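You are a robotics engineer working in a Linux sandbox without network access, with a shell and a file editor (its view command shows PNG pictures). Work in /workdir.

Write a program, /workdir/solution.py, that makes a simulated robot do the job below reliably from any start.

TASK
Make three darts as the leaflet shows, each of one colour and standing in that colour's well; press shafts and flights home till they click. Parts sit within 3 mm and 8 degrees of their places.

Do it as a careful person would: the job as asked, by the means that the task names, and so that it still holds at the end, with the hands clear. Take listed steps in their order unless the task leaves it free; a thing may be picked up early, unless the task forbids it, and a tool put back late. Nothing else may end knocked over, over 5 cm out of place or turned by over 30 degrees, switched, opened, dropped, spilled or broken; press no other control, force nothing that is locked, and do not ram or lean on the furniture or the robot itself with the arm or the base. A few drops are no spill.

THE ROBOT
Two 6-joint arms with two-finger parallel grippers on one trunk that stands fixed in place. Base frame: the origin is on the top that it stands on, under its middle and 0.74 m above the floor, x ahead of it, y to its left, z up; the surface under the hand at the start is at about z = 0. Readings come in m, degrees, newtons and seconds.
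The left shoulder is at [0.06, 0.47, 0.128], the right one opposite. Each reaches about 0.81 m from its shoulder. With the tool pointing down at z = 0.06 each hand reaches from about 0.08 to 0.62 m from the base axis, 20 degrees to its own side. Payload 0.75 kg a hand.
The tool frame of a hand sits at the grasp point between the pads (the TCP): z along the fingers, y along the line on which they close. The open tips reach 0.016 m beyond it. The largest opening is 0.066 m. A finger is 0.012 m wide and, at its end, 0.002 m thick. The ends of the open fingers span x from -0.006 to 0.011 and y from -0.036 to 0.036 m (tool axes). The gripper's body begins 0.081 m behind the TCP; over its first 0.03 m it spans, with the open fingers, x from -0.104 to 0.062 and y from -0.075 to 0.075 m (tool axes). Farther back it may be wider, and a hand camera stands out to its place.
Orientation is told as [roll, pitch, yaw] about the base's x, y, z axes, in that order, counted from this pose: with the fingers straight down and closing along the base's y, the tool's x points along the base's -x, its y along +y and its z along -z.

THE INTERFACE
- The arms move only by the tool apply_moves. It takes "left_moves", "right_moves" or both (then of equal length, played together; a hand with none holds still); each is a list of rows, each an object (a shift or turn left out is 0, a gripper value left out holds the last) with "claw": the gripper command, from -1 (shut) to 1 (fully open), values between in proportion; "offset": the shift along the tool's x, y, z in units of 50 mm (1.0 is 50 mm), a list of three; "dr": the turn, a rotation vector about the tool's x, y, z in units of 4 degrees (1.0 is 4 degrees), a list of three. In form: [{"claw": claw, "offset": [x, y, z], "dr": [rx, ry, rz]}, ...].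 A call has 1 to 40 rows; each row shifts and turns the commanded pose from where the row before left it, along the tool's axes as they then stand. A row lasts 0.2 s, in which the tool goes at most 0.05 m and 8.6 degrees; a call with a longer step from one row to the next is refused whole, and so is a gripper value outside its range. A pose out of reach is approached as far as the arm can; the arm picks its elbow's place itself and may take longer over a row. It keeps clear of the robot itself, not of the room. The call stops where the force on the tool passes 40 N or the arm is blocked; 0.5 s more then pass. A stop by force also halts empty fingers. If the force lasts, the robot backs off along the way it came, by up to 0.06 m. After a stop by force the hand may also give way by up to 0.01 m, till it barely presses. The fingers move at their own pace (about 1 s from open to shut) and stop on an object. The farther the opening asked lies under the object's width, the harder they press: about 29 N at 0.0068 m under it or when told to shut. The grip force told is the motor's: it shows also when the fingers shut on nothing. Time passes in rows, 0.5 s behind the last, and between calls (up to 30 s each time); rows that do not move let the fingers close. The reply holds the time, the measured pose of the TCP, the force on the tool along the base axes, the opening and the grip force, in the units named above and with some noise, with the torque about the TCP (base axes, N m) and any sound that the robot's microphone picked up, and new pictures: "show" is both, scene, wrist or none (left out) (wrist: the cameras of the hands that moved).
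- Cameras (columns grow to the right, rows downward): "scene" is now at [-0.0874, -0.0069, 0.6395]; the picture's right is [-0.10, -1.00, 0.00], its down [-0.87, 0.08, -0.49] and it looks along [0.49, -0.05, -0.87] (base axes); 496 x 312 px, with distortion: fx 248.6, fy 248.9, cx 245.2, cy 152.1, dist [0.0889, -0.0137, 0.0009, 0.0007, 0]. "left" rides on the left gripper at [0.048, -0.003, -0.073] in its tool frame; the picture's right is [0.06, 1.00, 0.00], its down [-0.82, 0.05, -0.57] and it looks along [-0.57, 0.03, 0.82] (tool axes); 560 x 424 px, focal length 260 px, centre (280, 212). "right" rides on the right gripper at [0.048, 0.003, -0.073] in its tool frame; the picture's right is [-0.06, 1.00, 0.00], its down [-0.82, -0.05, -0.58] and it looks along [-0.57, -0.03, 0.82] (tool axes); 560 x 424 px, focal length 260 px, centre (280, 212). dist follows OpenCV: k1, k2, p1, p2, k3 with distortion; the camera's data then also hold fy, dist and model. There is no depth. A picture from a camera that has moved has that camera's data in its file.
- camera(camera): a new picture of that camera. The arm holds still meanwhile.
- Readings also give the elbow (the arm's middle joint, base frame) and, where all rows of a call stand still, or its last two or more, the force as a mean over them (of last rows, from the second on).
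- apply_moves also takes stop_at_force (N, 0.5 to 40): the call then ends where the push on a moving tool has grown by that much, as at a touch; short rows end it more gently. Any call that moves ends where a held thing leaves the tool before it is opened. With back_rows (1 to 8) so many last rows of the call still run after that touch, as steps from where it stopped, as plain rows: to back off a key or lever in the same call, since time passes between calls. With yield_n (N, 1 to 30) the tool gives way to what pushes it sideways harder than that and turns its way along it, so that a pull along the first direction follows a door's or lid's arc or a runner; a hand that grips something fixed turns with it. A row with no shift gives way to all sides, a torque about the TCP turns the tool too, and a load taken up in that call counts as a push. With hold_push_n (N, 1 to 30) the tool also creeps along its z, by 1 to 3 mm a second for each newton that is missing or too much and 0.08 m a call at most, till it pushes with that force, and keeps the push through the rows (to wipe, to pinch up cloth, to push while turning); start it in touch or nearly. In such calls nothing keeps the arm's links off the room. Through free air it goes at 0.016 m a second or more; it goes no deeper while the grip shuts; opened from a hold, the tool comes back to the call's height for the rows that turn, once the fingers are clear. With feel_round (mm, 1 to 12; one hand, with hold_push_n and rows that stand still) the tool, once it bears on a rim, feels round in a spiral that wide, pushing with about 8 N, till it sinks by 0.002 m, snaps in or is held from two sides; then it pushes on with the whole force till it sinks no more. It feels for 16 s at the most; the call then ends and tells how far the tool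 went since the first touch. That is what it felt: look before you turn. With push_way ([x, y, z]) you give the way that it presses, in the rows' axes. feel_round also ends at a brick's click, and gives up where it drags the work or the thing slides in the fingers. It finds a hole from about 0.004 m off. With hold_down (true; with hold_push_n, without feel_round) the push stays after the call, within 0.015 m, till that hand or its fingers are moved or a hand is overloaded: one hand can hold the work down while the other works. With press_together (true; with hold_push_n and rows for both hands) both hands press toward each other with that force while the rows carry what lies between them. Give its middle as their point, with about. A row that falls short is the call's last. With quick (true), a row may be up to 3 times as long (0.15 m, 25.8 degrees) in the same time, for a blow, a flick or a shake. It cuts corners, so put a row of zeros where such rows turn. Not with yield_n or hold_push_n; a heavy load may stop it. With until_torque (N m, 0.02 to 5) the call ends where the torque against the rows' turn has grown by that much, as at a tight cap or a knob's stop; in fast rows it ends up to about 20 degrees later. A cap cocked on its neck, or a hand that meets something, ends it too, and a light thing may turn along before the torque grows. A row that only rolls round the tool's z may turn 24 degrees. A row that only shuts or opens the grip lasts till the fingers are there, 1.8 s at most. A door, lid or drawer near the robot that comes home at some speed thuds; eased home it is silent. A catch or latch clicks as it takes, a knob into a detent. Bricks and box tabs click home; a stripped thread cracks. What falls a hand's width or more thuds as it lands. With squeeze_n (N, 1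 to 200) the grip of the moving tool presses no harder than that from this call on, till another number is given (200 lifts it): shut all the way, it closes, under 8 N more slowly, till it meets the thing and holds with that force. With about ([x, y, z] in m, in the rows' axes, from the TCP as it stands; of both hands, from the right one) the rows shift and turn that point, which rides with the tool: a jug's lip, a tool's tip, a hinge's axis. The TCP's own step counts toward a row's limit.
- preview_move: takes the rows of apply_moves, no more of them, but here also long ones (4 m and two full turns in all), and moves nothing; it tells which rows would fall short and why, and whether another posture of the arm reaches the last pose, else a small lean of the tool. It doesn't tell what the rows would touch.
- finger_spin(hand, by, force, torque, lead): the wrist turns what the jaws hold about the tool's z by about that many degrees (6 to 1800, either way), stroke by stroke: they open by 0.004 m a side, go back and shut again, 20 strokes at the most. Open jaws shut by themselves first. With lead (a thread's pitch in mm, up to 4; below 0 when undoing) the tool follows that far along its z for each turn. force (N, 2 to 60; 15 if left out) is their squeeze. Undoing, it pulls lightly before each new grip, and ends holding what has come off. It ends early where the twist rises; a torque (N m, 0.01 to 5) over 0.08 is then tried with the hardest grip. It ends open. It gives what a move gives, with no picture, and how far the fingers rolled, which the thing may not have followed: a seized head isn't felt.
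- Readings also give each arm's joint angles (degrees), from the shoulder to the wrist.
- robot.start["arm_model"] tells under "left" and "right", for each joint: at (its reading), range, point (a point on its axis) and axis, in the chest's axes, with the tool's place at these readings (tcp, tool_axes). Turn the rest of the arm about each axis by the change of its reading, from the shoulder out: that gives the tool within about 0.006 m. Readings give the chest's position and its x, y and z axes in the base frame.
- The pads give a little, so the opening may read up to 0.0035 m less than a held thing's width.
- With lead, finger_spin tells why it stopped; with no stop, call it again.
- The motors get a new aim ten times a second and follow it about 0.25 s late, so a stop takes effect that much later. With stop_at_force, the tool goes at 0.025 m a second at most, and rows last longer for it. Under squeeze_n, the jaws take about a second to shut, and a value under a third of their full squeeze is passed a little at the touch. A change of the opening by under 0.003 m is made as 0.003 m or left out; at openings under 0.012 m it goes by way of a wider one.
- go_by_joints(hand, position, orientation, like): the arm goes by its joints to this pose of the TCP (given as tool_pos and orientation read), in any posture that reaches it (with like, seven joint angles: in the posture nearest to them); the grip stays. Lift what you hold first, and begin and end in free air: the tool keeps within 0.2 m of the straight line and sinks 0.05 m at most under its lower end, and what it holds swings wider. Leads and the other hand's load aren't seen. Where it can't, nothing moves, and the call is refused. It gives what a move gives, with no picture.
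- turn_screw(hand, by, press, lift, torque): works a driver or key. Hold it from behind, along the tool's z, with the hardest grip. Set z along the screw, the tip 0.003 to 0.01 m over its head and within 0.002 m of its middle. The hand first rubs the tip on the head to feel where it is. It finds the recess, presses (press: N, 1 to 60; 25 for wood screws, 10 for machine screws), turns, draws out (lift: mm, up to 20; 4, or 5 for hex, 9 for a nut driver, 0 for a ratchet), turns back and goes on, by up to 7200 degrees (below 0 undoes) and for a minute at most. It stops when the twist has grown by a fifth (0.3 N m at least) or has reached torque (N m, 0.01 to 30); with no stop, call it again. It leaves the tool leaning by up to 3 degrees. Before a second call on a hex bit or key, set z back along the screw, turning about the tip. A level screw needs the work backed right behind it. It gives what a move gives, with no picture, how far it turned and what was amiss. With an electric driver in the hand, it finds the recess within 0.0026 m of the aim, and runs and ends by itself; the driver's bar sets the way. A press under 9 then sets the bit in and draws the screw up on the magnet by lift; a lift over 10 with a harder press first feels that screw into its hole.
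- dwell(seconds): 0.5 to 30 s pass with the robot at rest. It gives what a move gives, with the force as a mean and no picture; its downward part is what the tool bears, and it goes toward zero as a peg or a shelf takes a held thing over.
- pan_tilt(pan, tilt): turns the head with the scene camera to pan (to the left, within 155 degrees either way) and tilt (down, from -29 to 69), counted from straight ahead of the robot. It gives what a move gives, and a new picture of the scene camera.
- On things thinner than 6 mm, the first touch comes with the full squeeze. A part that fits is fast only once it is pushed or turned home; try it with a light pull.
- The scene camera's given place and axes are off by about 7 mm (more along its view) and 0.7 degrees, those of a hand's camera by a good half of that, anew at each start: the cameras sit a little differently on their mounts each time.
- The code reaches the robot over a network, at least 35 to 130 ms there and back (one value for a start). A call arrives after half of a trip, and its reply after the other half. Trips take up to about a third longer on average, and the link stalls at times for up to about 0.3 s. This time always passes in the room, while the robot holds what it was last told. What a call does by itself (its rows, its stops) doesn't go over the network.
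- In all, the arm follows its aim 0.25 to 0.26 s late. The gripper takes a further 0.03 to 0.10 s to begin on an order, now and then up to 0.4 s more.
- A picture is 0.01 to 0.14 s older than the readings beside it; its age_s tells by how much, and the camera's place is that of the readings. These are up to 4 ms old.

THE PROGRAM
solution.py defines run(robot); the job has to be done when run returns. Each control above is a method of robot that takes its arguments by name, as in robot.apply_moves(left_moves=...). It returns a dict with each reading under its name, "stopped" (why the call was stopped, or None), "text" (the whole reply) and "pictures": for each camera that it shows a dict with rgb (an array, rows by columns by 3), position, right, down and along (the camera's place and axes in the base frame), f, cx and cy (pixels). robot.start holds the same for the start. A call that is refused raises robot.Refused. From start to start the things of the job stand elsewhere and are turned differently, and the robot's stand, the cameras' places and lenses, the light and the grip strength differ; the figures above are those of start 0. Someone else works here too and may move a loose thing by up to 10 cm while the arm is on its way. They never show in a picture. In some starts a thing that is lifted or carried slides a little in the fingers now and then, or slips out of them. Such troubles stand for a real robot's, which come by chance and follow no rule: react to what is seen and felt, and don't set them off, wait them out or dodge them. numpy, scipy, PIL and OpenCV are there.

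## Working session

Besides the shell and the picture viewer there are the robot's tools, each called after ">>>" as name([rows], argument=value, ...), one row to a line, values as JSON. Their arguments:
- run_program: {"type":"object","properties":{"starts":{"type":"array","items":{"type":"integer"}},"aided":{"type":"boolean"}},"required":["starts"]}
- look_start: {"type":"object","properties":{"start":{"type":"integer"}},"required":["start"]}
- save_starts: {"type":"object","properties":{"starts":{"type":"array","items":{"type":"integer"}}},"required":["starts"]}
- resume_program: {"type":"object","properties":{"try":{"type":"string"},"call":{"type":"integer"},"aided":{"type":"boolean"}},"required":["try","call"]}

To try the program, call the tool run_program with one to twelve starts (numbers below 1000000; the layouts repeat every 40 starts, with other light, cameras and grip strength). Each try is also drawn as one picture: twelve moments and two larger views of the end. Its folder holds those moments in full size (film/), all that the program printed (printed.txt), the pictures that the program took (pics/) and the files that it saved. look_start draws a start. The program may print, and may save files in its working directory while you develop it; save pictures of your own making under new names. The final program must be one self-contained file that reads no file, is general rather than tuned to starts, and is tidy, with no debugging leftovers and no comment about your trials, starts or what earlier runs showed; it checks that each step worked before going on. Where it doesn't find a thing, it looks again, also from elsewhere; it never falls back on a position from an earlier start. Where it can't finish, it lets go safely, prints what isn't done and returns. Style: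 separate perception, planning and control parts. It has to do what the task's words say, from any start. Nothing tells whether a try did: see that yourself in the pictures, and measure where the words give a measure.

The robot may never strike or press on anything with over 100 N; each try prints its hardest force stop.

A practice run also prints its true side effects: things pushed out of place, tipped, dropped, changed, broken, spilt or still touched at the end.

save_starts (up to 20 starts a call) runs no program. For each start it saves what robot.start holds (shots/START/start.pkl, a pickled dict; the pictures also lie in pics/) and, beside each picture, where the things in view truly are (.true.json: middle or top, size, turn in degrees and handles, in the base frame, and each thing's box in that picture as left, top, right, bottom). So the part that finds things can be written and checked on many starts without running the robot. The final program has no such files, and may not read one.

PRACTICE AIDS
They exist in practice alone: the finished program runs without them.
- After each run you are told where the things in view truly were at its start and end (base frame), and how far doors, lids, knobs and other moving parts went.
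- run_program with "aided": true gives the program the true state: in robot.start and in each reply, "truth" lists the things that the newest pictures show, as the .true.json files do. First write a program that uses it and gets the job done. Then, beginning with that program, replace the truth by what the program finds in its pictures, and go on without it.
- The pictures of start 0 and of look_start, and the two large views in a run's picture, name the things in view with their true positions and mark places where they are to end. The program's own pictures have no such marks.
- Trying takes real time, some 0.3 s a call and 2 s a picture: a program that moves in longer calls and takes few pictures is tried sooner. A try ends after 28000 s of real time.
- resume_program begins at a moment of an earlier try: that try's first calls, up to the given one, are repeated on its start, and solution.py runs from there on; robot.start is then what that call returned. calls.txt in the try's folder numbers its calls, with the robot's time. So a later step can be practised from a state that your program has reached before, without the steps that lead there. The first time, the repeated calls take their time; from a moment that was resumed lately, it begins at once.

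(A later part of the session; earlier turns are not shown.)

```bash
cd /workdir && cat src/80_job.py
```

```text
# =============================================================================
# The job
# =============================================================================

ATTEMPTS = 8            # at each step of each dart
ENTERED = 3.5 * MM      # a part that is this far past a mouth is in it
THREADED = 20 * MM      # a collar that is this far down its shaft can only go on down


class Job:
    def __init__(self, robot):
        self.rig = Rig(robot)
        self.arms = self.rig.arms
        self.scene = None
        self.spoilt = set()     # darts that have left their wells

    # ---- getting about ----

    def load(self, hand):
        return next((part for part in self.scene.parts if part.hand == hand), None)

    def carried(self, part):
        return self.rig.tool(part.hand) @ part.held

    def free_hands(self, point):
        """The empty hands, the nearer to a point first."""
        return sorted((hand for hand in HANDS if not self.load(hand)),
                      key=lambda hand: np.linalg.norm(self.arms[hand].shoulder - point))

    def obstacles(self, hand):
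        """Everything that a hand has to keep clear of, the other arm and its load included."""
        solids = self.scene.things() + self.scene.tops() + self.rig.solids(partner(hand))
        if load := self.load(partner(hand)):
            solids.append(load.kind.solid.at(self.carried(load)))
        return solids

    def make_room(self, hand, postures):
        """Sends the other hand home if it is in the way of these postures."""
        solids = [solid for joints in postures for solid in self.arms[hand].solids(joints, FULL_OPENING)]
        if least_gap(solids, self.rig.solids(partner(hand)), 30 * MM) < 30 * MM:
            self.go_home(partner(hand))

    def go_home(self, hand):
        if self.scene:
            self.travel(hand, home_joints(self.arms[hand]), alone=True)
        else:
            self.rig.follow(hand, [home_joints(self.arms[hand])])

    def travel(self, hand, joints, opening=None, alone=False):
        """Takes a hand to a posture. Unless it is to manage alone, the other hand makes way if need be."""
        rig, load = self.rig, self.load(hand)
        widest = max(rig.opening(hand), opening or 0)
        route = plan_route(self.arms[hand], rig.joints[hand], joints, widest, self.obstacles(hand),
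                           load and load.kind.solid.at(load.held))
        if route and rig.reaches(hand, route):
            dbg('  travel', hand, len(route), joints / DEG)
            rig.follow(hand, route, opening)
        elif alone or self.load(partner(hand)):
            self.arms[hand].barred.append(joints)
            raise NoWay(f'the {hand} hand finds no clear way')
        else:
            self.go_home(partner(hand))
            self.travel(hand, joints, opening, alone=True)

    def retreat(self, hand):
        """Draws an empty hand back along its fingers."""
        rig = self.rig
        rig.glide(hand, plan_retreat(self.arms[hand], rig.tool(hand), rig.opening(hand), self.obstacles(hand)))

    # ---- looking ----

    def overview(self, aside):
        """Views from raised postures all over the table, with the waists turned a little aside."""
        rig, views = self.rig, []
        for hand, arm in self.arms.items():
            for joints in survey_joints(arm) + np.r_[aside, np.zeros(5)]:
                with contextlib.suppress(NoWay):
                    if self.scene is None and rig.reaches(hand, [joints]):
                        rig.follow(hand, [joints])
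                    elif self.scene and least_gap(arm.solids(joints, FULL_OPENING), self.obstacles(hand), 1) > 0.025:
                        self.travel(hand, joints, FULL_OPENING)
                    else:
                        continue
                    views += rig.look(hand)
        return views

    def survey(self):
        """Photographs the table with both hands, calibrates the arms and finds everything anew."""
        views = []
        for aside in (0, 6 * DEG, -6 * DEG):
            for hand in HANDS:
                self.go_home(hand)
            fresh = self.overview(aside)
            self.rig.balance(fresh)
            views += fresh
            arms = copy.deepcopy(self.arms)
            if scene := calibrate(arms, views):
                break
        else:
            raise Setback('the stand and the boards are not found')
        self.arms.update(arms)
        if self.scene:
            scene.take_over(self.scene)
        self.scene = scene
        self.check_darts(views)
        find_parts(scene, views)
        dbg('  survey', scene.stand[:3, 3] / MM, [str(part) for part in scene.missing()])

    def check_darts(self, views):
        """Strikes off the darts that are no longer seen in their wells. A lone nose is merely loose again."""
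        for dart in COLOURS:
            parts = [part for part in self.scene.parts if part.dart == dart]
            if parts and confirm(parts[:2][-1], views, self.scene) is False:
                dbg('  review: gone', dart)
                if len(parts) == 1:
                    parts[0].lose(parts[0].point(0.5))
                else:
                    self.spoilt.add(dart)

    def aim_camera(self, hand, marks, wish, subject=None, reserved=(), shunned=()):
        """Takes an empty hand to where it sees the marks; tells whether there was such a place."""
        scene, shunned = self.scene, list(shunned)
        hiders = scene.things(subject) + scene.tops(sunk=MM) + self.rig.solids(partner(hand))
        for _ in range(4):
            joints = plan_view(self.arms[hand], self.rig.joints[hand], marks, wish,
                               self.obstacles(hand) + list(reserved), hiders, shunned)
            if joints is None:
                break
            with contextlib.suppress(NoWay):
                self.travel(hand, joints, FULL_OPENING, alone=True)
                return True
            shunned.append(joints)
        return False

    def look_at(self, point, radius, wish, subject=None):
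        """Views of a place from the nearest empty hand that can see it; none if neither can."""
        for hand in self.free_hands(point):
            if self.aim_camera(hand, point + circle(radius, 0, 8), wish, subject):
                return self.rig.look(hand)
        return []

    def search(self, part, spots):
        """Looks at spots on the table, each from several sides, until a missing part is found."""
        for spot in spots:
            spot, views = np.r_[spot[:2], self.scene.floor(spot) + 25 * MM], []
            for dip in (65, 40, 40):
                if part.pose is None:
                    views += self.look_at(spot, 30 * MM, fresh_side(spot, views, dip * DEG, 0.24))
                    find_parts(self.scene, views)
                    dbg('  search', part, spot / MM, len(views), part.pose is not None and part.point(0.5) / MM, part.dart)

    def inspect(self, part):
        """Takes a close look along a lying part, to be sure of how it lies and which end is which."""
        point = part.point(0.5)
        views = self.look_at(point, 10 * MM, end_on(part.pose[:3, 2]), part)
        if confirm(part, views, self.scene) is not False:
            views = list(dict.fromkeys(part.views + views))
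        part.lose(point)
        find_parts(self.scene, views)
        dbg('  inspect', part, part.pose is not None and part.pose[:3, 2], watch=(part, None, views[-1:]) if part.pose is not None else None)
        if part.pose is None:
            raise Setback(f'the {part} is not where it was')

    # ---- taking and leaving ----

    def reach_for(self, part, pick):
        """Brings the open fingers round a part, looking at it from just behind the grip and again in it.

        Returns the tool's pose that the grip calls for as the part was last seen.
        """
        rig, hand, tool = self.rig, pick.station.arm.hand, pick.station.tool
        self.make_room(hand, pick.station.postures)
        self.travel(hand, pick.station.postures[1], pick.station.openings[0])
        for looks, (leeway, twist) in enumerate(((12 * MM, 25 * DEG), (3 * MM, 10 * DEG), (3 * MM, 10 * DEG))):
            views = rig.look(hand)
            seen = confirm(part, views, self.scene)
            earlier, tool = tool, levelled(part.kind, part.pose) @ invert(pick.held)
            moved = np.linalg.norm(carry(tool, Z * TIP) - carry(earlier, Z * TIP))
            turned = np.linalg.norm(twist_of(invert(earlier) @ tool)[3:])
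            miss = carry(invert(rig.tool(hand)) @ tool, Z * TIP) - Z * TIP
            dbg('  reach', seen, 'moved %.1f turned %.1f' % (moved / MM, turned / DEG), miss / MM, watch=(part, None, views) if looks else None)
            if seen is False or not (seen or looks) or moved > leeway or turned > twist:
                part.lose(part.point(0.5))
                raise Setback(f'the {part} is not where it was')
            if looks == 2 or np.linalg.norm(miss) < 2 * MM:
                return tool
            if not looks:
                rig.glide(hand, tool @ shift(-Z * 12 * MM))
            rig.settle(hand, tool, Z * TIP, -tool[:3, 2] * 8 * MM, 1.2 * MM)

    def pick(self, part, pick):
        """Takes a part and lifts it."""
        rig, kind, hand = self.rig, part.kind, pick.station.arm.hand
        tool = self.reach_for(part, pick)
        held = squared(kind, invert(rig.tool(hand)) @ tool @ as_held(kind, pick))
        part.lose(part.point(0.5))
        opening = rig.grip(hand, 0)
        dbg('  grip', opening / MM, rig.reply[hand + '_grip_force'], 'purchase', purchase(kind, held) / MM)
        if not fills(kind, held, opening):
            rig.grip(hand, pick.station.openings[0])
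            raise Setback(f'the fingers missed the {part}')
        part.hand, part.held = hand, held
        rig.glide(hand, shift(Z * LIFT) @ rig.tool(hand))

    def hover(self, part, goal):
        """Takes a carried part above its goal and returns the Station there."""
        _, station = plan_place(self.scene, self.arms[part.hand], part, part.held, goal)
        if station is None:
            raise BadGrip(f'the {part} cannot be put in place as it is held')
        self.make_room(part.hand, station.postures)
        self.travel(part.hand, station.postures[-1])
        return station

    def release(self, part):
        """Takes the push off and opens the fingers. The part then counts as missing until it is seen."""
        rig, hand, point = self.rig, part.hand, self.carried(part)[:3, 3]
        rig.relax(hand)
        rig.grip(hand, width_of(part.kind, part.held) + FINGER_ROOM)
        part.lose(point)

    def set_down(self, part, goal):
        """Leaves a carried part on a spare spot."""
        rig, hand = self.rig, part.hand
        station = self.hover(part, goal)
        rig.glide(hand, shift(Z * 8 * MM) @ station.tool)
        rig.settle(hand, station.tool, part.held[:3, 3], Z * 6 * MM, 2 * MM)
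        self.release(part)
        self.retreat(hand)

    # ---- fitting ----

    def aligned(self, part, goal, height):
        """The tool pose that holds a carried part upright, some way above its mouth."""
        spin = turn(Z * yaw_of(self.carried(part)[:, 0]))
        return shift(goal.target.point(1) + Z * height) @ spin @ invert(part.held)

    def offset(self, part, goal):
        """From the mouth to a carried part's lower end."""
        return self.carried(part)[:3, 3] - goal.target.point(1)

    def depth(self, part, goal):
        dbg('   in', self.offset(part, goal) / MM, self.rig.reply[part.hand + '_contact_force'], self.rig.reply[part.hand + '_grip_force'], self.rig.reply.get('heard'))
        return -self.offset(part, goal)[2]

    def watch(self, part, goal, station, across, shunned):
        """Aims the empty hand's camera at a carried part and its mouth, at right angles to a direction."""
        target = goal.target
        reserved = [solid for joints in station.postures for solid in self.arms[part.hand].solids(joints, 0.03)]
        marks = np.vstack([carry(self.carried(part), cylinder(part.kind.radius, 0, 8 * MM, 6)),
                           carry(target.pose, circle(target.kind.radius, target.kind.length, 12))])
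        self.aim_camera(partner(part.hand), marks, side_on(across), target, reserved, shunned)

    def line_up(self, part, goal, shunned):
        """Brings a carried part just above its mouth by what both cameras see, and returns the Station.

        The watching hand keeps away from the `shunned` postures, and adds its own to them.
        """
        rig, hand, watcher, target = self.rig, part.hand, partner(part.hand), goal.target
        for _ in range(3):
            station, believed = self.hover(part, goal), part.held
            self.watch(part, goal, station, np.cross(rig.tool(hand)[:3, 1], Z), shunned)
            views = rig.look(hand, watcher)
            if not measure_held(part, views, self.scene):
                raise BadGrip(f'the {part} is not seen in the fingers')
            dbg('   purchase', purchase(part.kind, part.held) / MM)
            if goal.pressed and purchase(part.kind, part.held) < FIRM_PURCHASE:
                raise BadGrip(f'the {part} has slid to the edge of the pads')
            if angle_between(part.held[:3, 2], believed[:3, 2]) < 4 * DEG:
                break
        alignment, height, moves = Alignment(part, target, self.scene), HOVER, 0
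        for _ in range(7):
            variances, directions = np.linalg.eigh(alignment.add(views))
            offset, lean = self.offset(part, goal), angle_between(self.carried(part)[:3, 2], Z)
            dbg('  line up', offset / MM, 'lean %.1f' % (lean / DEG), 'sd', np.sqrt(variances) / MM, watch=(part, target, views))
            if height < HOVER and variances[1] > (0.5 * MM) ** 2 and moves < 2:
                moves += 1
                shunned.append(rig.joints[watcher])
                self.watch(part, goal, station, directions[:, 1], shunned)
            elif height < HOVER and np.linalg.norm(offset[:2]) < 0.8 * MM and lean < 2.5 * DEG:
                break
            else:
                height = 4 * MM if lean < 5 * DEG else HOVER
                rig.settle(hand, self.aligned(part, goal, height), part.held[:3, 3], Z * 8 * MM,
                           np.array([0.55, 0.55, 2]) * MM)
            views = rig.look(hand, watcher)
        shunned.append(rig.joints[watcher])
        return station

    def lower(self, part, goal, drop, free):
        """Lowers a lined-up part by `drop` past the mouth, or until it meets resistance; returns its depth.

        `free` is the lift force felt in free air. Once a collar is threaded it is
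        held so lightly that it turns with the shaft instead of wedging on it.
        """
        rig, hand, start = self.rig, part.hand, self.rig.tool(part.hand)
        first = depth = self.depth(part, goal)
        aim, eased = MM, False
        while aim < drop + 6 * MM and not (eased and depth > drop - 2 * MM):
            aim += np.clip(min(depth, (drop - depth) / 1.5), 3 * MM, 20 * MM)
            with contextlib.suppress(NoWay):
                rig.glide(hand, shift(-Z * (aim - first)) @ start, step=max(2.5 * MM, depth / 5), freedom=0)
            depth = self.depth(part, goal)
            expected = goal.pressed or depth > drop - 4 * MM
            if part.kind is COLLAR and depth > ENTERED and not eased:
                eased = rig.grip(hand, 0, squeeze=3)
            elif rig.lift_force(hand) > free + (3.5 if expected else 6) or aim > depth + 7 * MM:
                break
        return depth

    def press(self, part, goal, free, clicks):
        """Pushes a part down ever harder, until the robot's count of clicks is reached or it will not go in."""
        rig, hand, line = self.rig, part.hand, self.aligned(part, goal, 0)
        depth = self.depth(part, goal)
        for _ in range(16):
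            force = rig.lift_force(hand) - free
            astray = np.linalg.norm(self.offset(part, goal)[:2]) > 7 * MM or depth > goal.depth + 8 * MM
            if rig.clicks >= clicks or astray or force > (28 if depth > 5 * MM else 8):
                break
            rig.push(hand, shift(-Z * depth) @ line, -3 * Z)
            depth = self.depth(part, goal)

    def has_entered(self, part, goal):
        """Takes the push off a part and looks whether its lower end is inside the mouth."""
        self.rig.relax(part.hand)
        views = self.rig.look(part.hand, partner(part.hand))
        if measure_held(part, views, self.scene):
            with contextlib.suppress(Setback):
                Alignment(part, goal.target, self.scene).add(views)
        dbg('  entered?', self.offset(part, goal) / MM, watch=(part, goal.target, views))
        return self.depth(part, goal) > ENTERED / 2 and np.linalg.norm(self.offset(part, goal)[:2]) < 3 * MM

    def drive(self, part, goal, station):
        """Takes a lined-up part down to its seat, pressing it if it has to click; tells whether it has entered."""
        rig, host = self.rig, goal.target
        free, clicks = rig.lift_force(part.hand), rig.clicks + 1 + host.unclicked
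        drop = goal.depth - np.clip((station.tool @ part.held - goal.poses[0])[2, 3], 0, max(goal.slides))
        depth = self.lower(part, goal, drop, free)
        if not goal.pressed:
            return depth > (ENTERED if part.kind is COLLAR else max(0.65 * drop, ENTERED + MM))
        for _ in range(3):
            self.press(part, goal, free, clicks)
            if rig.clicks >= clicks:
                break
            if rig.clicks < clicks - host.unclicked and not self.has_entered(part, goal):
                return False
        part.unclicked = rig.clicks < clicks
        host.unclicked &= part.unclicked
        return True

    def insert(self, part, dart):
        """Puts a carried part in its place on a dart, and makes sure that it is there."""
        rig, scene, hand, shunned = self.rig, self.scene, part.hand, []
        for _ in range(4):
            goal = goal_for(scene, dart)
            station = self.line_up(part, goal, shunned)
            _save(self, part, goal, station)
            if self.drive(part, goal, station):
                break
            dbg('  JAM', part)
            self.withdraw(hand)
            if not part.hand:
                raise Setback(f'the {part} was pushed out of the fingers')
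        else:
            raise BadGrip(f'the {part} does not go in')
        seated = scene.seat(dart) @ turn(Z * yaw_of(self.carried(part)[:, 0]))
        sure = not part.unclicked if goal.pressed else self.depth(part, goal) > THREADED
        self.release(part)
        if sure:
            part.pose, part.dart = seated, dart
        self.retreat(hand)
        if not sure:
            views = rig.look(hand, partner(hand))
            find_parts(scene, views)
            self.search(part, [seated[:3, 3]])
            dbg('  placed', part, part.dart, 'NOCLICK' * goal.pressed, watch=(part, goal.target, views))
        if scene.wanted(dart) is part.kind:
            raise Setback(f'the {part} did not end in its place')

    # ---- the steps ----

    def fetch(self, kind, dart):
        """Picks up a dart's next part, by way of a spare spot if it lies awkwardly, and returns it."""
        scene, goal = self.scene, goal_for(self.scene, dart)
        choice = [part for part in scene.parts
                  if part.kind is kind and not part.dart and part.colour in (dart, 'brass')]
        for detours_left in (2, 1, 0):
            for part in choice:
                if part.pose is not None and not part.stands() and kind is not FLIGHT and not part.inspected:
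                    self.inspect(part)
                    part.inspected = True
            plans = [(*plan_transfer(scene, part, plan_picks(scene, self.arms, part, part.pose), goal), part)
                     for part in choice if part.pose is not None]
            if not plans:
                raise Setback(f'the {choice[0]} is not found')
            cost, pick, part = min(plans, key=lambda plan: plan[0])
            detour = (detours_left and cost > FAIR_COST
                      and plan_detour(scene, self.arms, part, goal, min(cost - 1.5, WORST_COST)))
            if detour:
                dbg(part, 'DETOUR', cost, detour[0].cost, is_endwise(detour[0].held))
                self.pick(part, detour[0])
                self.set_down(part, detour[1])
                self.search(part, [part.last])
            elif pick:
                dbg(part, 'by', pick.station.arm.hand, 'cost %.1f' % cost, 'tilt', angle_between(Z, -as_held(kind, pick)[:3, 2]) / DEG)
                self.pick(part, pick)
                return part
            else:
                break
        raise Setback(f'no hand can take the {choice[0]} to its place')

    def withdraw(self, hand):
        """Draws a hand away from what it may touch: back if it is empty, up with its load."""
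        rig, load = self.rig, self.load(hand)
        rig.relax(hand)
        if load and not fills(load.kind, load.held, rig.opening(hand)):
            load.lose(self.carried(load)[:3, 3])
            print(f'The {load} has slipped out of the fingers.')
            load = None
        with contextlib.suppress(NoWay):
            if load:
                solid = load.kind.solid.at(self.carried(load))
                lowest = solid.points[:, 2].min()
                tops = [other.point(1)[2] for other in self.scene.others()
                        if other.solid().gap(solid, 5 * MM) < 5 * MM]
                rig.glide(hand, shift(Z * (max(tops + [lowest]) + 15 * MM - lowest)) @ rig.tool(hand))
            elif least_gap(rig.solids(hand), self.obstacles(hand), 15 * MM) < 15 * MM:
                self.retreat(hand)

    def unload(self, hand):
        """Leaves what a hand carries on a clear spot."""
        if part := self.load(hand):
            goal = plan_set_down(self.scene, self.arms[hand], part, self.rig.tool(hand))
            if goal is None:
                raise Setback(f'there is no place to leave the {part}')
            self.set_down(part, goal)

    def recover(self, setback, failures):
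        """Gets clear after a setback and looks at how things now are, the more thoroughly the more often it came."""
        afresh = failures % 2 == 0
        for hand in HANDS:
            self.withdraw(hand)
            if afresh or isinstance(setback, BadGrip):
                self.unload(hand)
        for part in self.scene.missing():
            if part.last is not None:
                self.search(part, [part.last])
        if len(self.free_hands(0 * Z)) == 2 and (afresh or self.scene.missing()):
            self.survey()
        for part in self.scene.missing() if failures == 3 else ():
            self.search(part, search_spots(self.scene.stand[:3, 3] if part.last is None else part.last))

    def assemble(self):
        """Takes the leaflet's steps in order, each for all three darts."""
        failures, trouble = Counter(), None
        while steps := [(kind, dart) for kind in STEPS for dart in COLOURS[::-1] if dart not in self.spoilt
                        and self.scene.wanted(dart) is kind and failures[kind, dart] < ATTEMPTS]:
            kind, dart = steps[0]
            try:
                if trouble:
                    self.recover(*trouble)
                    trouble = None
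                    continue
                _save(self)
                for hand in HANDS:
                    if (load := self.load(hand)) and (load.kind is not kind or load.colour not in (dart, 'brass')):
                        self.unload(hand)
                self.insert(self.load('left') or self.load('right') or self.fetch(kind, dart), dart)
            except Setback as setback:
                print(f'Setback with the {dart} dart: {setback}.')
                dbg('SETBACK', dart, kind.name, setback)
                failures[kind, dart] += 1
                trouble = None if trouble else (setback, failures[kind, dart])

    def finish(self):
        """Empties the hands, takes a last look at the darts and gets clear of them."""
        def last_look(hand):
            middle = carry(self.scene.stand, Z * 0.1)
            if self.aim_camera(hand, middle + circle(60 * MM, 0, 8), fresh_side(middle, [], 28 * DEG, 0.26)):
                self.check_darts(self.rig.look(hand))

        for action, hand in itertools.product((self.unload, last_look, self.go_home), HANDS):
            try:
                action(hand)
            except Setback as setback:
                print(f'Setback at the end: {setback}.')

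    def shortcomings(self):
        """What is not done, in words."""
        for dart in COLOURS:
            if dart in self.spoilt:
                yield f'the {dart} dart is no longer seen in its well'
            elif kind := self.scene.wanted(dart):
                yield f'the {dart} dart still needs its {kind.name}'
        yield from (f'the {part} was not heard to click' for part in self.scene.parts if part.unclicked)


def run(robot):
    job = Job(robot)
    try:
        job.survey()
    except Setback as setback:
        print(f'Not done: no dart is made, since {setback}.')
        return
    job.assemble()
    job.finish()
    print('\n'.join(f'Not done: {lack}.' for lack in job.shortcomings()) or 'All three darts are made.')
```

```bash
cd /workdir && cat src/30_things.py src/40_pictures.py
```

```text
# =============================================================================
# The things of the job
# =============================================================================

STAND_TOP, BOARD_TOP, RACK_TOP = 32 * MM, 8.5 * MM, 33 * MM
RACK_FLOOR = 11 * MM
WELL_PLACES = dict(zip(COLOURS, np.outer([75, 0, -75], Y) * MM))
RACK_HOLES = box((60,), (-65, 0, 65), (0,)) + Z * RACK_FLOOR
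RING_RADIUS, RING_INNER_RADIUS = 17.7 * MM, 11.35 * MM

STAND = Solid(box((-40, 40), (-115, 115), (0, STAND_TOP / MM)))
RING = Solid(cylinder(RING_RADIUS, STAND_TOP - 0.05 * MM, STAND_TOP, sides=36))
RING_HOLE = Solid(cylinder(RING_INNER_RADIUS, STAND_TOP - 0.05 * MM, STAND_TOP, sides=36))
BOARD_SIZE = np.array([300, 220]) * MM
BOARD = Solid(box((-150, 150), (-110, 110), (0, BOARD_TOP / MM)), spacing=6 * MM)
RACK = Solid(box((45, 75), (-90, 90), (0, RACK_TOP / MM)))
PINS = Solid(*(cylinder(2.8 * MM, 0, 21 * MM, sides=6) + place
               for place in box((48, -61), (-65, 0, 65), (0,))))
TABLE = Solid(box((-500, 900), (-900, 900), (-100, 0)), spacing=9)
# The leaflet and the room's corner, seen from midway between the two boards.
LEAFLET = Solid(np.vstack([box((149, 344), (-213, 213), (0,)),
                           box((320, 344), (-213, 213), (266,))]), spacing=8 * MM)
WALLS = Solid(box((375, 900), (-900, 900), (0, 900)), box((-900, 900), (620, 900), (0, 900)),
              spacing=9)
# The head's mast and the feet of the arms.
TRUNK = [Solid(cylinder(0.052, 0, 0.11, sides=12), cylinder(0.04, 0, 0.7, sides=8), spacing=15 * MM),
         *(Solid(cylinder(0.105, 0, 0.02, sides=12), cylinder(0.08, 0, 0.19, sides=12),
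                 spacing=15 * MM).at(shift(Arm(hand).shoulder * (1, 1, 0))) for hand in HANDS)]


def disc(radius, height):
    return Solid(cylinder(radius, height - 0.02 * MM, height + 0.02 * MM))


class Kind:
    """The shape of a kind of part: a cylinder, maybe with fins, and with holes at its ends (0 or 1).

    The fingertips hold it no lower than `lowest_grip`. `body` is the piece of the
    cylinder that shows its colour.
    """

    def __init__(self, name, radius, length, lowest_grip=0.0, fins=(), holes=(), bore=MM, rim=None, body=None):
        self.name, self.radius, self.length = name, radius, length
        self.lowest_grip, self.holes, self.rim = lowest_grip, holes, rim or radius
        self.solid = Solid(cylinder(radius, 0, length), *fins, spacing=2 * MM)
        self.painted = self.solid if body is None else Solid(body, spacing=2 * MM)
        self.mouths = {end: disc(bore, abs(end * length - 0.4 * MM)) for end in holes}
        self.rims = {end: disc(self.rim, end * length) for end in holes}


FIN = np.array([(r, y, z) for r, z in ((5, 2), (17.3, 14), (19.6, 32), (5, 32))
                for y in (-0.6, 0.6)]) * MM
PLUG = 12 * MM      # the dark lower end of a shaft
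WELL = Kind('well', RING_RADIUS, 0.05 * MM)     # seen by its painted ring
NOSE = Kind('nose', 8.7 * MM, 28 * MM, 13 * MM, holes=(1,), bore=3.35 * MM, rim=8 * MM,
            body=np.vstack([circle(7.7 * MM, 0), cylinder(8.65 * MM, MM, 27 * MM), circle(8 * MM, 28 * MM)]))
SHAFT = Kind('shaft', 3 * MM, 120 * MM, 96 * MM, body=cylinder(3 * MM, PLUG, 120 * MM))
COLLAR = Kind('collar', 7.15 * MM, 10.5 * MM, 1.8 * MM, holes=(0, 1), bore=3.7 * MM)
FLIGHT = Kind('flight', 5.65 * MM, 52 * MM, 37 * MM,
              fins=[carry(turn(Z * k * 120 * DEG), FIN) for k in range(3)])

# The leaflet's order. Each kind goes into or over another, and this far past its top.
STEPS = {NOSE: (WELL, 10 * MM), SHAFT: (NOSE, 14 * MM), COLLAR: (SHAFT, 106 * MM), FLIGHT: (SHAFT, 16 * MM)}


@dataclass(eq=False)
class Part:
    """A part and what is known of it."""
    kind: Kind
    colour: str
    pose: np.ndarray = None     # None while it is carried or missing
    last: np.ndarray = None     # the point where a missing part was last
    dart: str = None            # the dart it has become part of
    views: list = field(default_factory=list)       # the best pictures of it as it is now
    inspected: bool = False     # whether it has had a close look as it is now
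    unclicked: bool = False     # whether it is in its socket but was not heard to click
    hand: str = None            # the hand that carries it
    held: np.ndarray = None     # its pose in that hand's tool frame

    def __str__(self):
        return f'{self.colour} {self.kind.name}'

    def lose(self, point):
        self.pose = self.dart = self.hand = None
        self.last, self.views, self.inspected = point, [], False

    def solid(self):
        return self.kind.solid.at(self.pose)

    def stands(self):
        return abs(self.pose[2, 2]) > 0.8

    def point(self, share):
        """A point on the axis: 0 is the lower end and 1 the upper."""
        return carry(self.pose, Z * share * self.kind.length)


class Scene:
    """Where the furniture and the parts are."""

    def __init__(self, stand, boards):
        self.stand = stand
        self.boards = boards        # poses of the shafts' board and the flights' board
        self.parts = [Part(kind, 'brass' if kind is COLLAR else colour)
                      for kind in STEPS for colour in COLOURS]
        left, right = (board[:3, 3] for board in boards)
        middle = flat_pose(*(left + right)[:2] / 2, yaw_of(left - right) - 90 * DEG)
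        self.leaflet = LEAFLET.at(middle)
        self.fixtures = [RACK.at(boards[0]), PINS.at(boards[1]), self.leaflet, WALLS.at(middle), *TRUNK]

    def well(self, colour):
        return Part(WELL, colour, self.stand @ shift(WELL_PLACES[colour] + Z * STAND_TOP), dart=colour)

    def take_over(self, earlier):
        """Carries the darts of an earlier scene over; they go along with their stand."""
        for part, before in zip(self.parts, earlier.parts):
            part.last = before.last if before.pose is None else before.point(0.5)
            if before.dart:
                part.dart, part.unclicked = before.dart, before.unclicked
                part.pose = self.stand @ invert(earlier.stand) @ before.pose

    def missing(self):
        return [part for part in self.parts if part.pose is None and not part.hand]

    def tops(self, sunk=0.0):
        """The flat things that parts may rest on."""
        placed = zip((STAND, TABLE, BOARD, BOARD), (self.stand, np.eye(4), *self.boards))
        return [solid.at(shift(-Z * sunk) @ pose) for solid, pose in placed]

    def others(self, part=None):
        return [other for other in self.parts if other is not part and other.pose is not None]

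    def things(self, part=None):
        """Everything that stands on the tops, save one part."""
        return self.fixtures + [other.solid() for other in self.others(part)]

    def floor(self, point):
        """The height of the top that lies under a point."""
        for solid, pose in zip((STAND, BOARD, BOARD), (self.stand, *self.boards)):
            if solid.distance(carry(invert(pose), [(point[0], point[1], MM)]))[0] < 0:
                return STAND_TOP if solid is STAND else BOARD_TOP
        return 0.0

    def fitted(self, dart, kind):
        """A dart's part of some kind, or None while it has none."""
        if kind is WELL:
            return self.well(dart)
        return next((part for part in self.parts if part.dart == dart and part.kind is kind), None)

    def wanted(self, dart):
        """The kind of part that a dart needs next, or None once it is whole."""
        return next((kind for kind in STEPS if not self.fitted(dart, kind)), None)

    def seat(self, dart):
        """Where a dart's next part belongs: upright, under the mouth of what takes it."""
        host, depth = STEPS[self.wanted(dart)]
        return shift(self.fitted(dart, host).point(1) - Z * depth)


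# =============================================================================
# Perception: pictures and edges
# =============================================================================

OWN = 0.3 * MM
W_OWN, W_OTHER, SWING, DROP = MM, MM, 4 * DEG, 0


def above(value, limit, width):
    """A soft test that goes from 0 to 1 as the value passes the limit."""
    return np.clip(0.5 + (value - limit) / width, 0, 1)


def colour_gains(images):
    """The gains that turn the table in a camera's pictures a middling grey."""
    pixels = np.array(images)[:, ::3, ::3].reshape(-1, 3).astype(np.float32)
    red, green, blue = np.log(pixels + 6).T
    greyish = (pixels.max(1) > 90) & (np.abs(red - green + 0.09) < 0.12) & (np.abs(blue - green) < 0.15)
    return 150 / np.median(pixels[greyish], axis=0) if greyish.any() else np.ones(3)


def likeness(colour, rgb):
    """How much each pixel looks like a named material or a sampled colour, from 0 to 1."""
    logs = np.log(rgb.astype(np.float32) + 6)
    red, green, blue = np.moveaxis(logs, -1, 0)
    if not isinstance(colour, str):
        return above(0.25, np.abs(logs - np.log(colour + 6)).max(-1), 0.35)
    if colour == 'red':
        return above(red - green, 0.55, 0.25) * above(blue - green, -0.32, 0.1)
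    if colour == 'green':
        return above(green - red, 0.2, 0.25) * above(green - blue, 0.13, 0.12)
    if colour == 'blue':
        return above(blue - red, 0.35, 0.25) * above(blue - green, 0.17, 0.12)
    if colour == 'brass':
        return above(2 * green - blue - red, 0.23, 0.2) * above(0.24, np.abs(red - green - 0.2), 0.08)
    if colour == 'wood':
        return above(red - blue, 0.17, 0.12) * above(green - red, -0.5, 0.1)
    return above(-green, -np.log(95), 0.4)      # dark


class View:
    """A hand camera's picture, with the state of both arms when it was taken."""

    def __init__(self, reply, hand, arms, gains):
        picture = reply['pictures'][hand]
        self.hand = hand
        self.image = cv2.GaussianBlur(np.ascontiguousarray(picture['rgb']), (0, 0), 0.7)
        self.balance(gains)
        self.size = np.array(self.image.shape[1::-1])
        self.focal = picture['f']
        self.middle = np.array([picture['cx'], picture['cy']]) - 0.5
        left, _, right = np.linalg.svd(np.c_[picture['right'], picture['down'], picture['along']])
        self.reported = shift(picture['position'])
        self.reported[:3, :3] = left @ right
        self.joints = {h: arms[h].read_joints(reply) for h in HANDS}
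        self.openings = {h: reply[h + '_opening'] for h in HANDS}
        self.place(arms)

    def balance(self, gains):
        self.image = np.clip(self.image * gains + 0.5, 0, 255).astype(np.uint8)

    def place(self, arms):
        """Works out where the camera and the hands were, by the arms' calibration."""
        self.pose = arms[self.hand].camera_pose(self.joints[self.hand], self.reported)
        self.eye = self.pose[:3, 3]
        self.tools = {h: arms[h].pose(self.joints[h]) for h in HANDS}
        own, other = (arms[h].solids(self.joints[h], self.openings[h]) for h in (self.hand, partner(self.hand)))
        self.hands = own[:2] + other        # what it may see of the robot: its own fingers, and the other arm

    def project(self, points):
        """Pixels and depths of points."""
        local = (points - self.eye) @ self.pose[:3, :3]
        depth = np.maximum(local[..., 2], 1e-4)
        return self.middle + self.focal * local[..., :2] / depth[..., None], depth

    def frames(self, pixels, border=3):
        return ((pixels > border) & (pixels < self.size - 1 - border)).all(-1)

    def at_height(self, pixel, height):
        """The point at some height that a pixel looks at."""
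        ray = self.pose[:3, :3] @ np.r_[(pixel - self.middle) / self.focal, 1]
        return self.eye + ray * (height - self.eye[2]) / min(ray[2], -1e-3)

    def sample(self, pixels):
        """Colours at a two-dimensional array of pixels."""
        return cv2.remap(self.image, pixels.astype(np.float32), None, cv2.INTER_LINEAR,
                         borderMode=cv2.BORDER_REPLICATE)

    def mask(self, colour, level=0.5):
        return (likeness(colour, self.image) > level) & (self.image.max(2) > 30)

    def blobs(self, colour, least=12, level=0.5):
        """The patches of one colour, each as an array of pixels."""
        mask = self.mask(colour, level)
        _, labels, stats, _ = cv2.connectedComponentsWithStats(mask.astype(np.uint8))
        return [np.argwhere(labels[y:y + h, x:x + w] == i)[:, ::-1] + (x, y)
                for i, (x, y, w, h, area) in enumerate(stats) if i and area >= least]

    def motion_rows(self, points, normals):
        """How many pixels the points move along picture normals for a twist about the origin."""
        pixels, depth = self.project(points)
        slant = -((pixels - self.middle) * normals).sum(1) / self.focal
        gradient = np.c_[normals, slant] @ self.pose[:3, :3].T * (self.focal / depth)[:, None]
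        return np.c_[gradient, np.cross(points, gradient)]


@dataclass
class Edges:
    """The outline of a model in one view, set against the edges found there."""
    normals: np.ndarray         # in the picture, away from the coloured side
    rows: np.ndarray            # see View.motion_rows
    weights: np.ndarray
    offsets: np.ndarray         # pixels from the outline to the edge
    found: np.ndarray
    swelling: np.ndarray = 0.0  # pixels that the outline moves for each metre that the model is thicker


def visible_outline(view, solid, hiders=(), alike=(), floor=-1.0):
    """Points of a solid's outline above `floor` that should show as edges, with normals and weights.

    `hiders` matter where they stand in front, things of like colour also behind.
    """
    points, outward, along = solid.contour(view.eye)
    pixels, depth = view.project(points)
    kept = view.frames(pixels) & (depth > 0.03) & (points[:, 2] > floor)
    beside = points + outward * (2 * depth / view.focal)[:, None]
    tests = [(other, points, OWN, 1.0) for other in view.hands[:2]]
    tests += [(other, points, 2 * MM, 1.0) for other in view.hands[2:]]
    tests += [(other, points, 0.3 * MM, 1.0) for other in hiders]
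    tests += [(other, beside, 0.0, 9.0) for other in (solid, *alike)]
    for other, targets, margin, upto in tests:
        if kept.any():
            kept[kept] = ~other.blocks(view.eye, targets[kept], margin, upto)
    spans = np.linalg.norm(view.project(points[kept] + along[kept])[0] - pixels[kept], axis=1)
    return points[kept], unit(outward[kept] @ view.pose[:3, :2]), np.minimum(spans / 3, 1)


def edge_offsets(view, pixels, normals, colour, reach):
    """Searches along each normal for the place where a colour ends."""
    steps = np.arange(-reach - 4, reach + 4.1, 0.5)
    rgb = view.sample(pixels[:, None] + normals[:, None] * steps[:, None]).astype(np.float32)
    looks = likeness(colour, rgb)[None]
    if str(colour) == 'brass':      # glare makes it as pale as wood
        looks = np.r_[looks, 0.7 * likeness('wood', rgb)[None]]
    inner = np.arange(8, len(steps) - 8)
    contrast = sum(looks[..., inner - k] - looks[..., inner + k] for k in (2, 3, 4, 5)).max(0) / 4
    sharpness = (looks[..., inner - 1] - looks[..., inner + 1]).max(0)
    best = np.argmax(contrast + 0.05 * sharpness - 0.1 * np.abs(steps[inner]) / reach, axis=1)
    line = np.arange(len(best))
    change = rgb[line, inner[best] + 4] - rgb[line, inner[best] - 4]
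    slope = np.maximum(np.einsum('nsc,nc->ns', np.gradient(rgb, axis=1), change), 0)
    offsets = steps[inner[best]]
    for _ in range(4):
        weights = slope ** 2 * np.exp(-0.3 * (steps - offsets[:, None]) ** 2) + 1e-9
        offsets = weights @ steps / weights.sum(1)
    return offsets, contrast[line, best] > 0.45


def find_edges(view, solid, colour, reach, hollow=False, **hidden):
    """Edges near a solid's outline, or None if it is out of sight. A hollow has the colour outside."""
    points, normals, weights = visible_outline(view, solid, **hidden)
    if weights.sum() < 1:
        return None
    normals = -normals if hollow else normals
    pixels, depth = view.project(points)
    return Edges(normals, view.motion_rows(points, normals), weights,
                 *edge_offsets(view, pixels, normals, colour, reach), (not hollow) * view.focal / depth)


def robust_step(rows, offsets, weights, state, spread, tolerance):
    """The change of a state that best explains measured offsets, and its covariance.

    Beforehand the state is expected at zero within `spread`. Offsets that stay
    unexplained by more than `tolerance` count less and less.
    """
    scaled, step = rows * spread, np.zeros(len(state))
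    for widening in (4, 2, 1.4, 1, 1, 1):
        misses = (offsets - scaled @ step) / (tolerance * widening)
        trust = weights / tolerance ** 2 / (1 + misses ** 2)
        information = scaled.T @ (scaled * trust[:, None]) + np.eye(len(state))
        step = np.linalg.solve(information, scaled.T @ (offsets * trust) - state / spread)
    return step * spread, np.linalg.inv(information) * np.outer(spread, spread)
```

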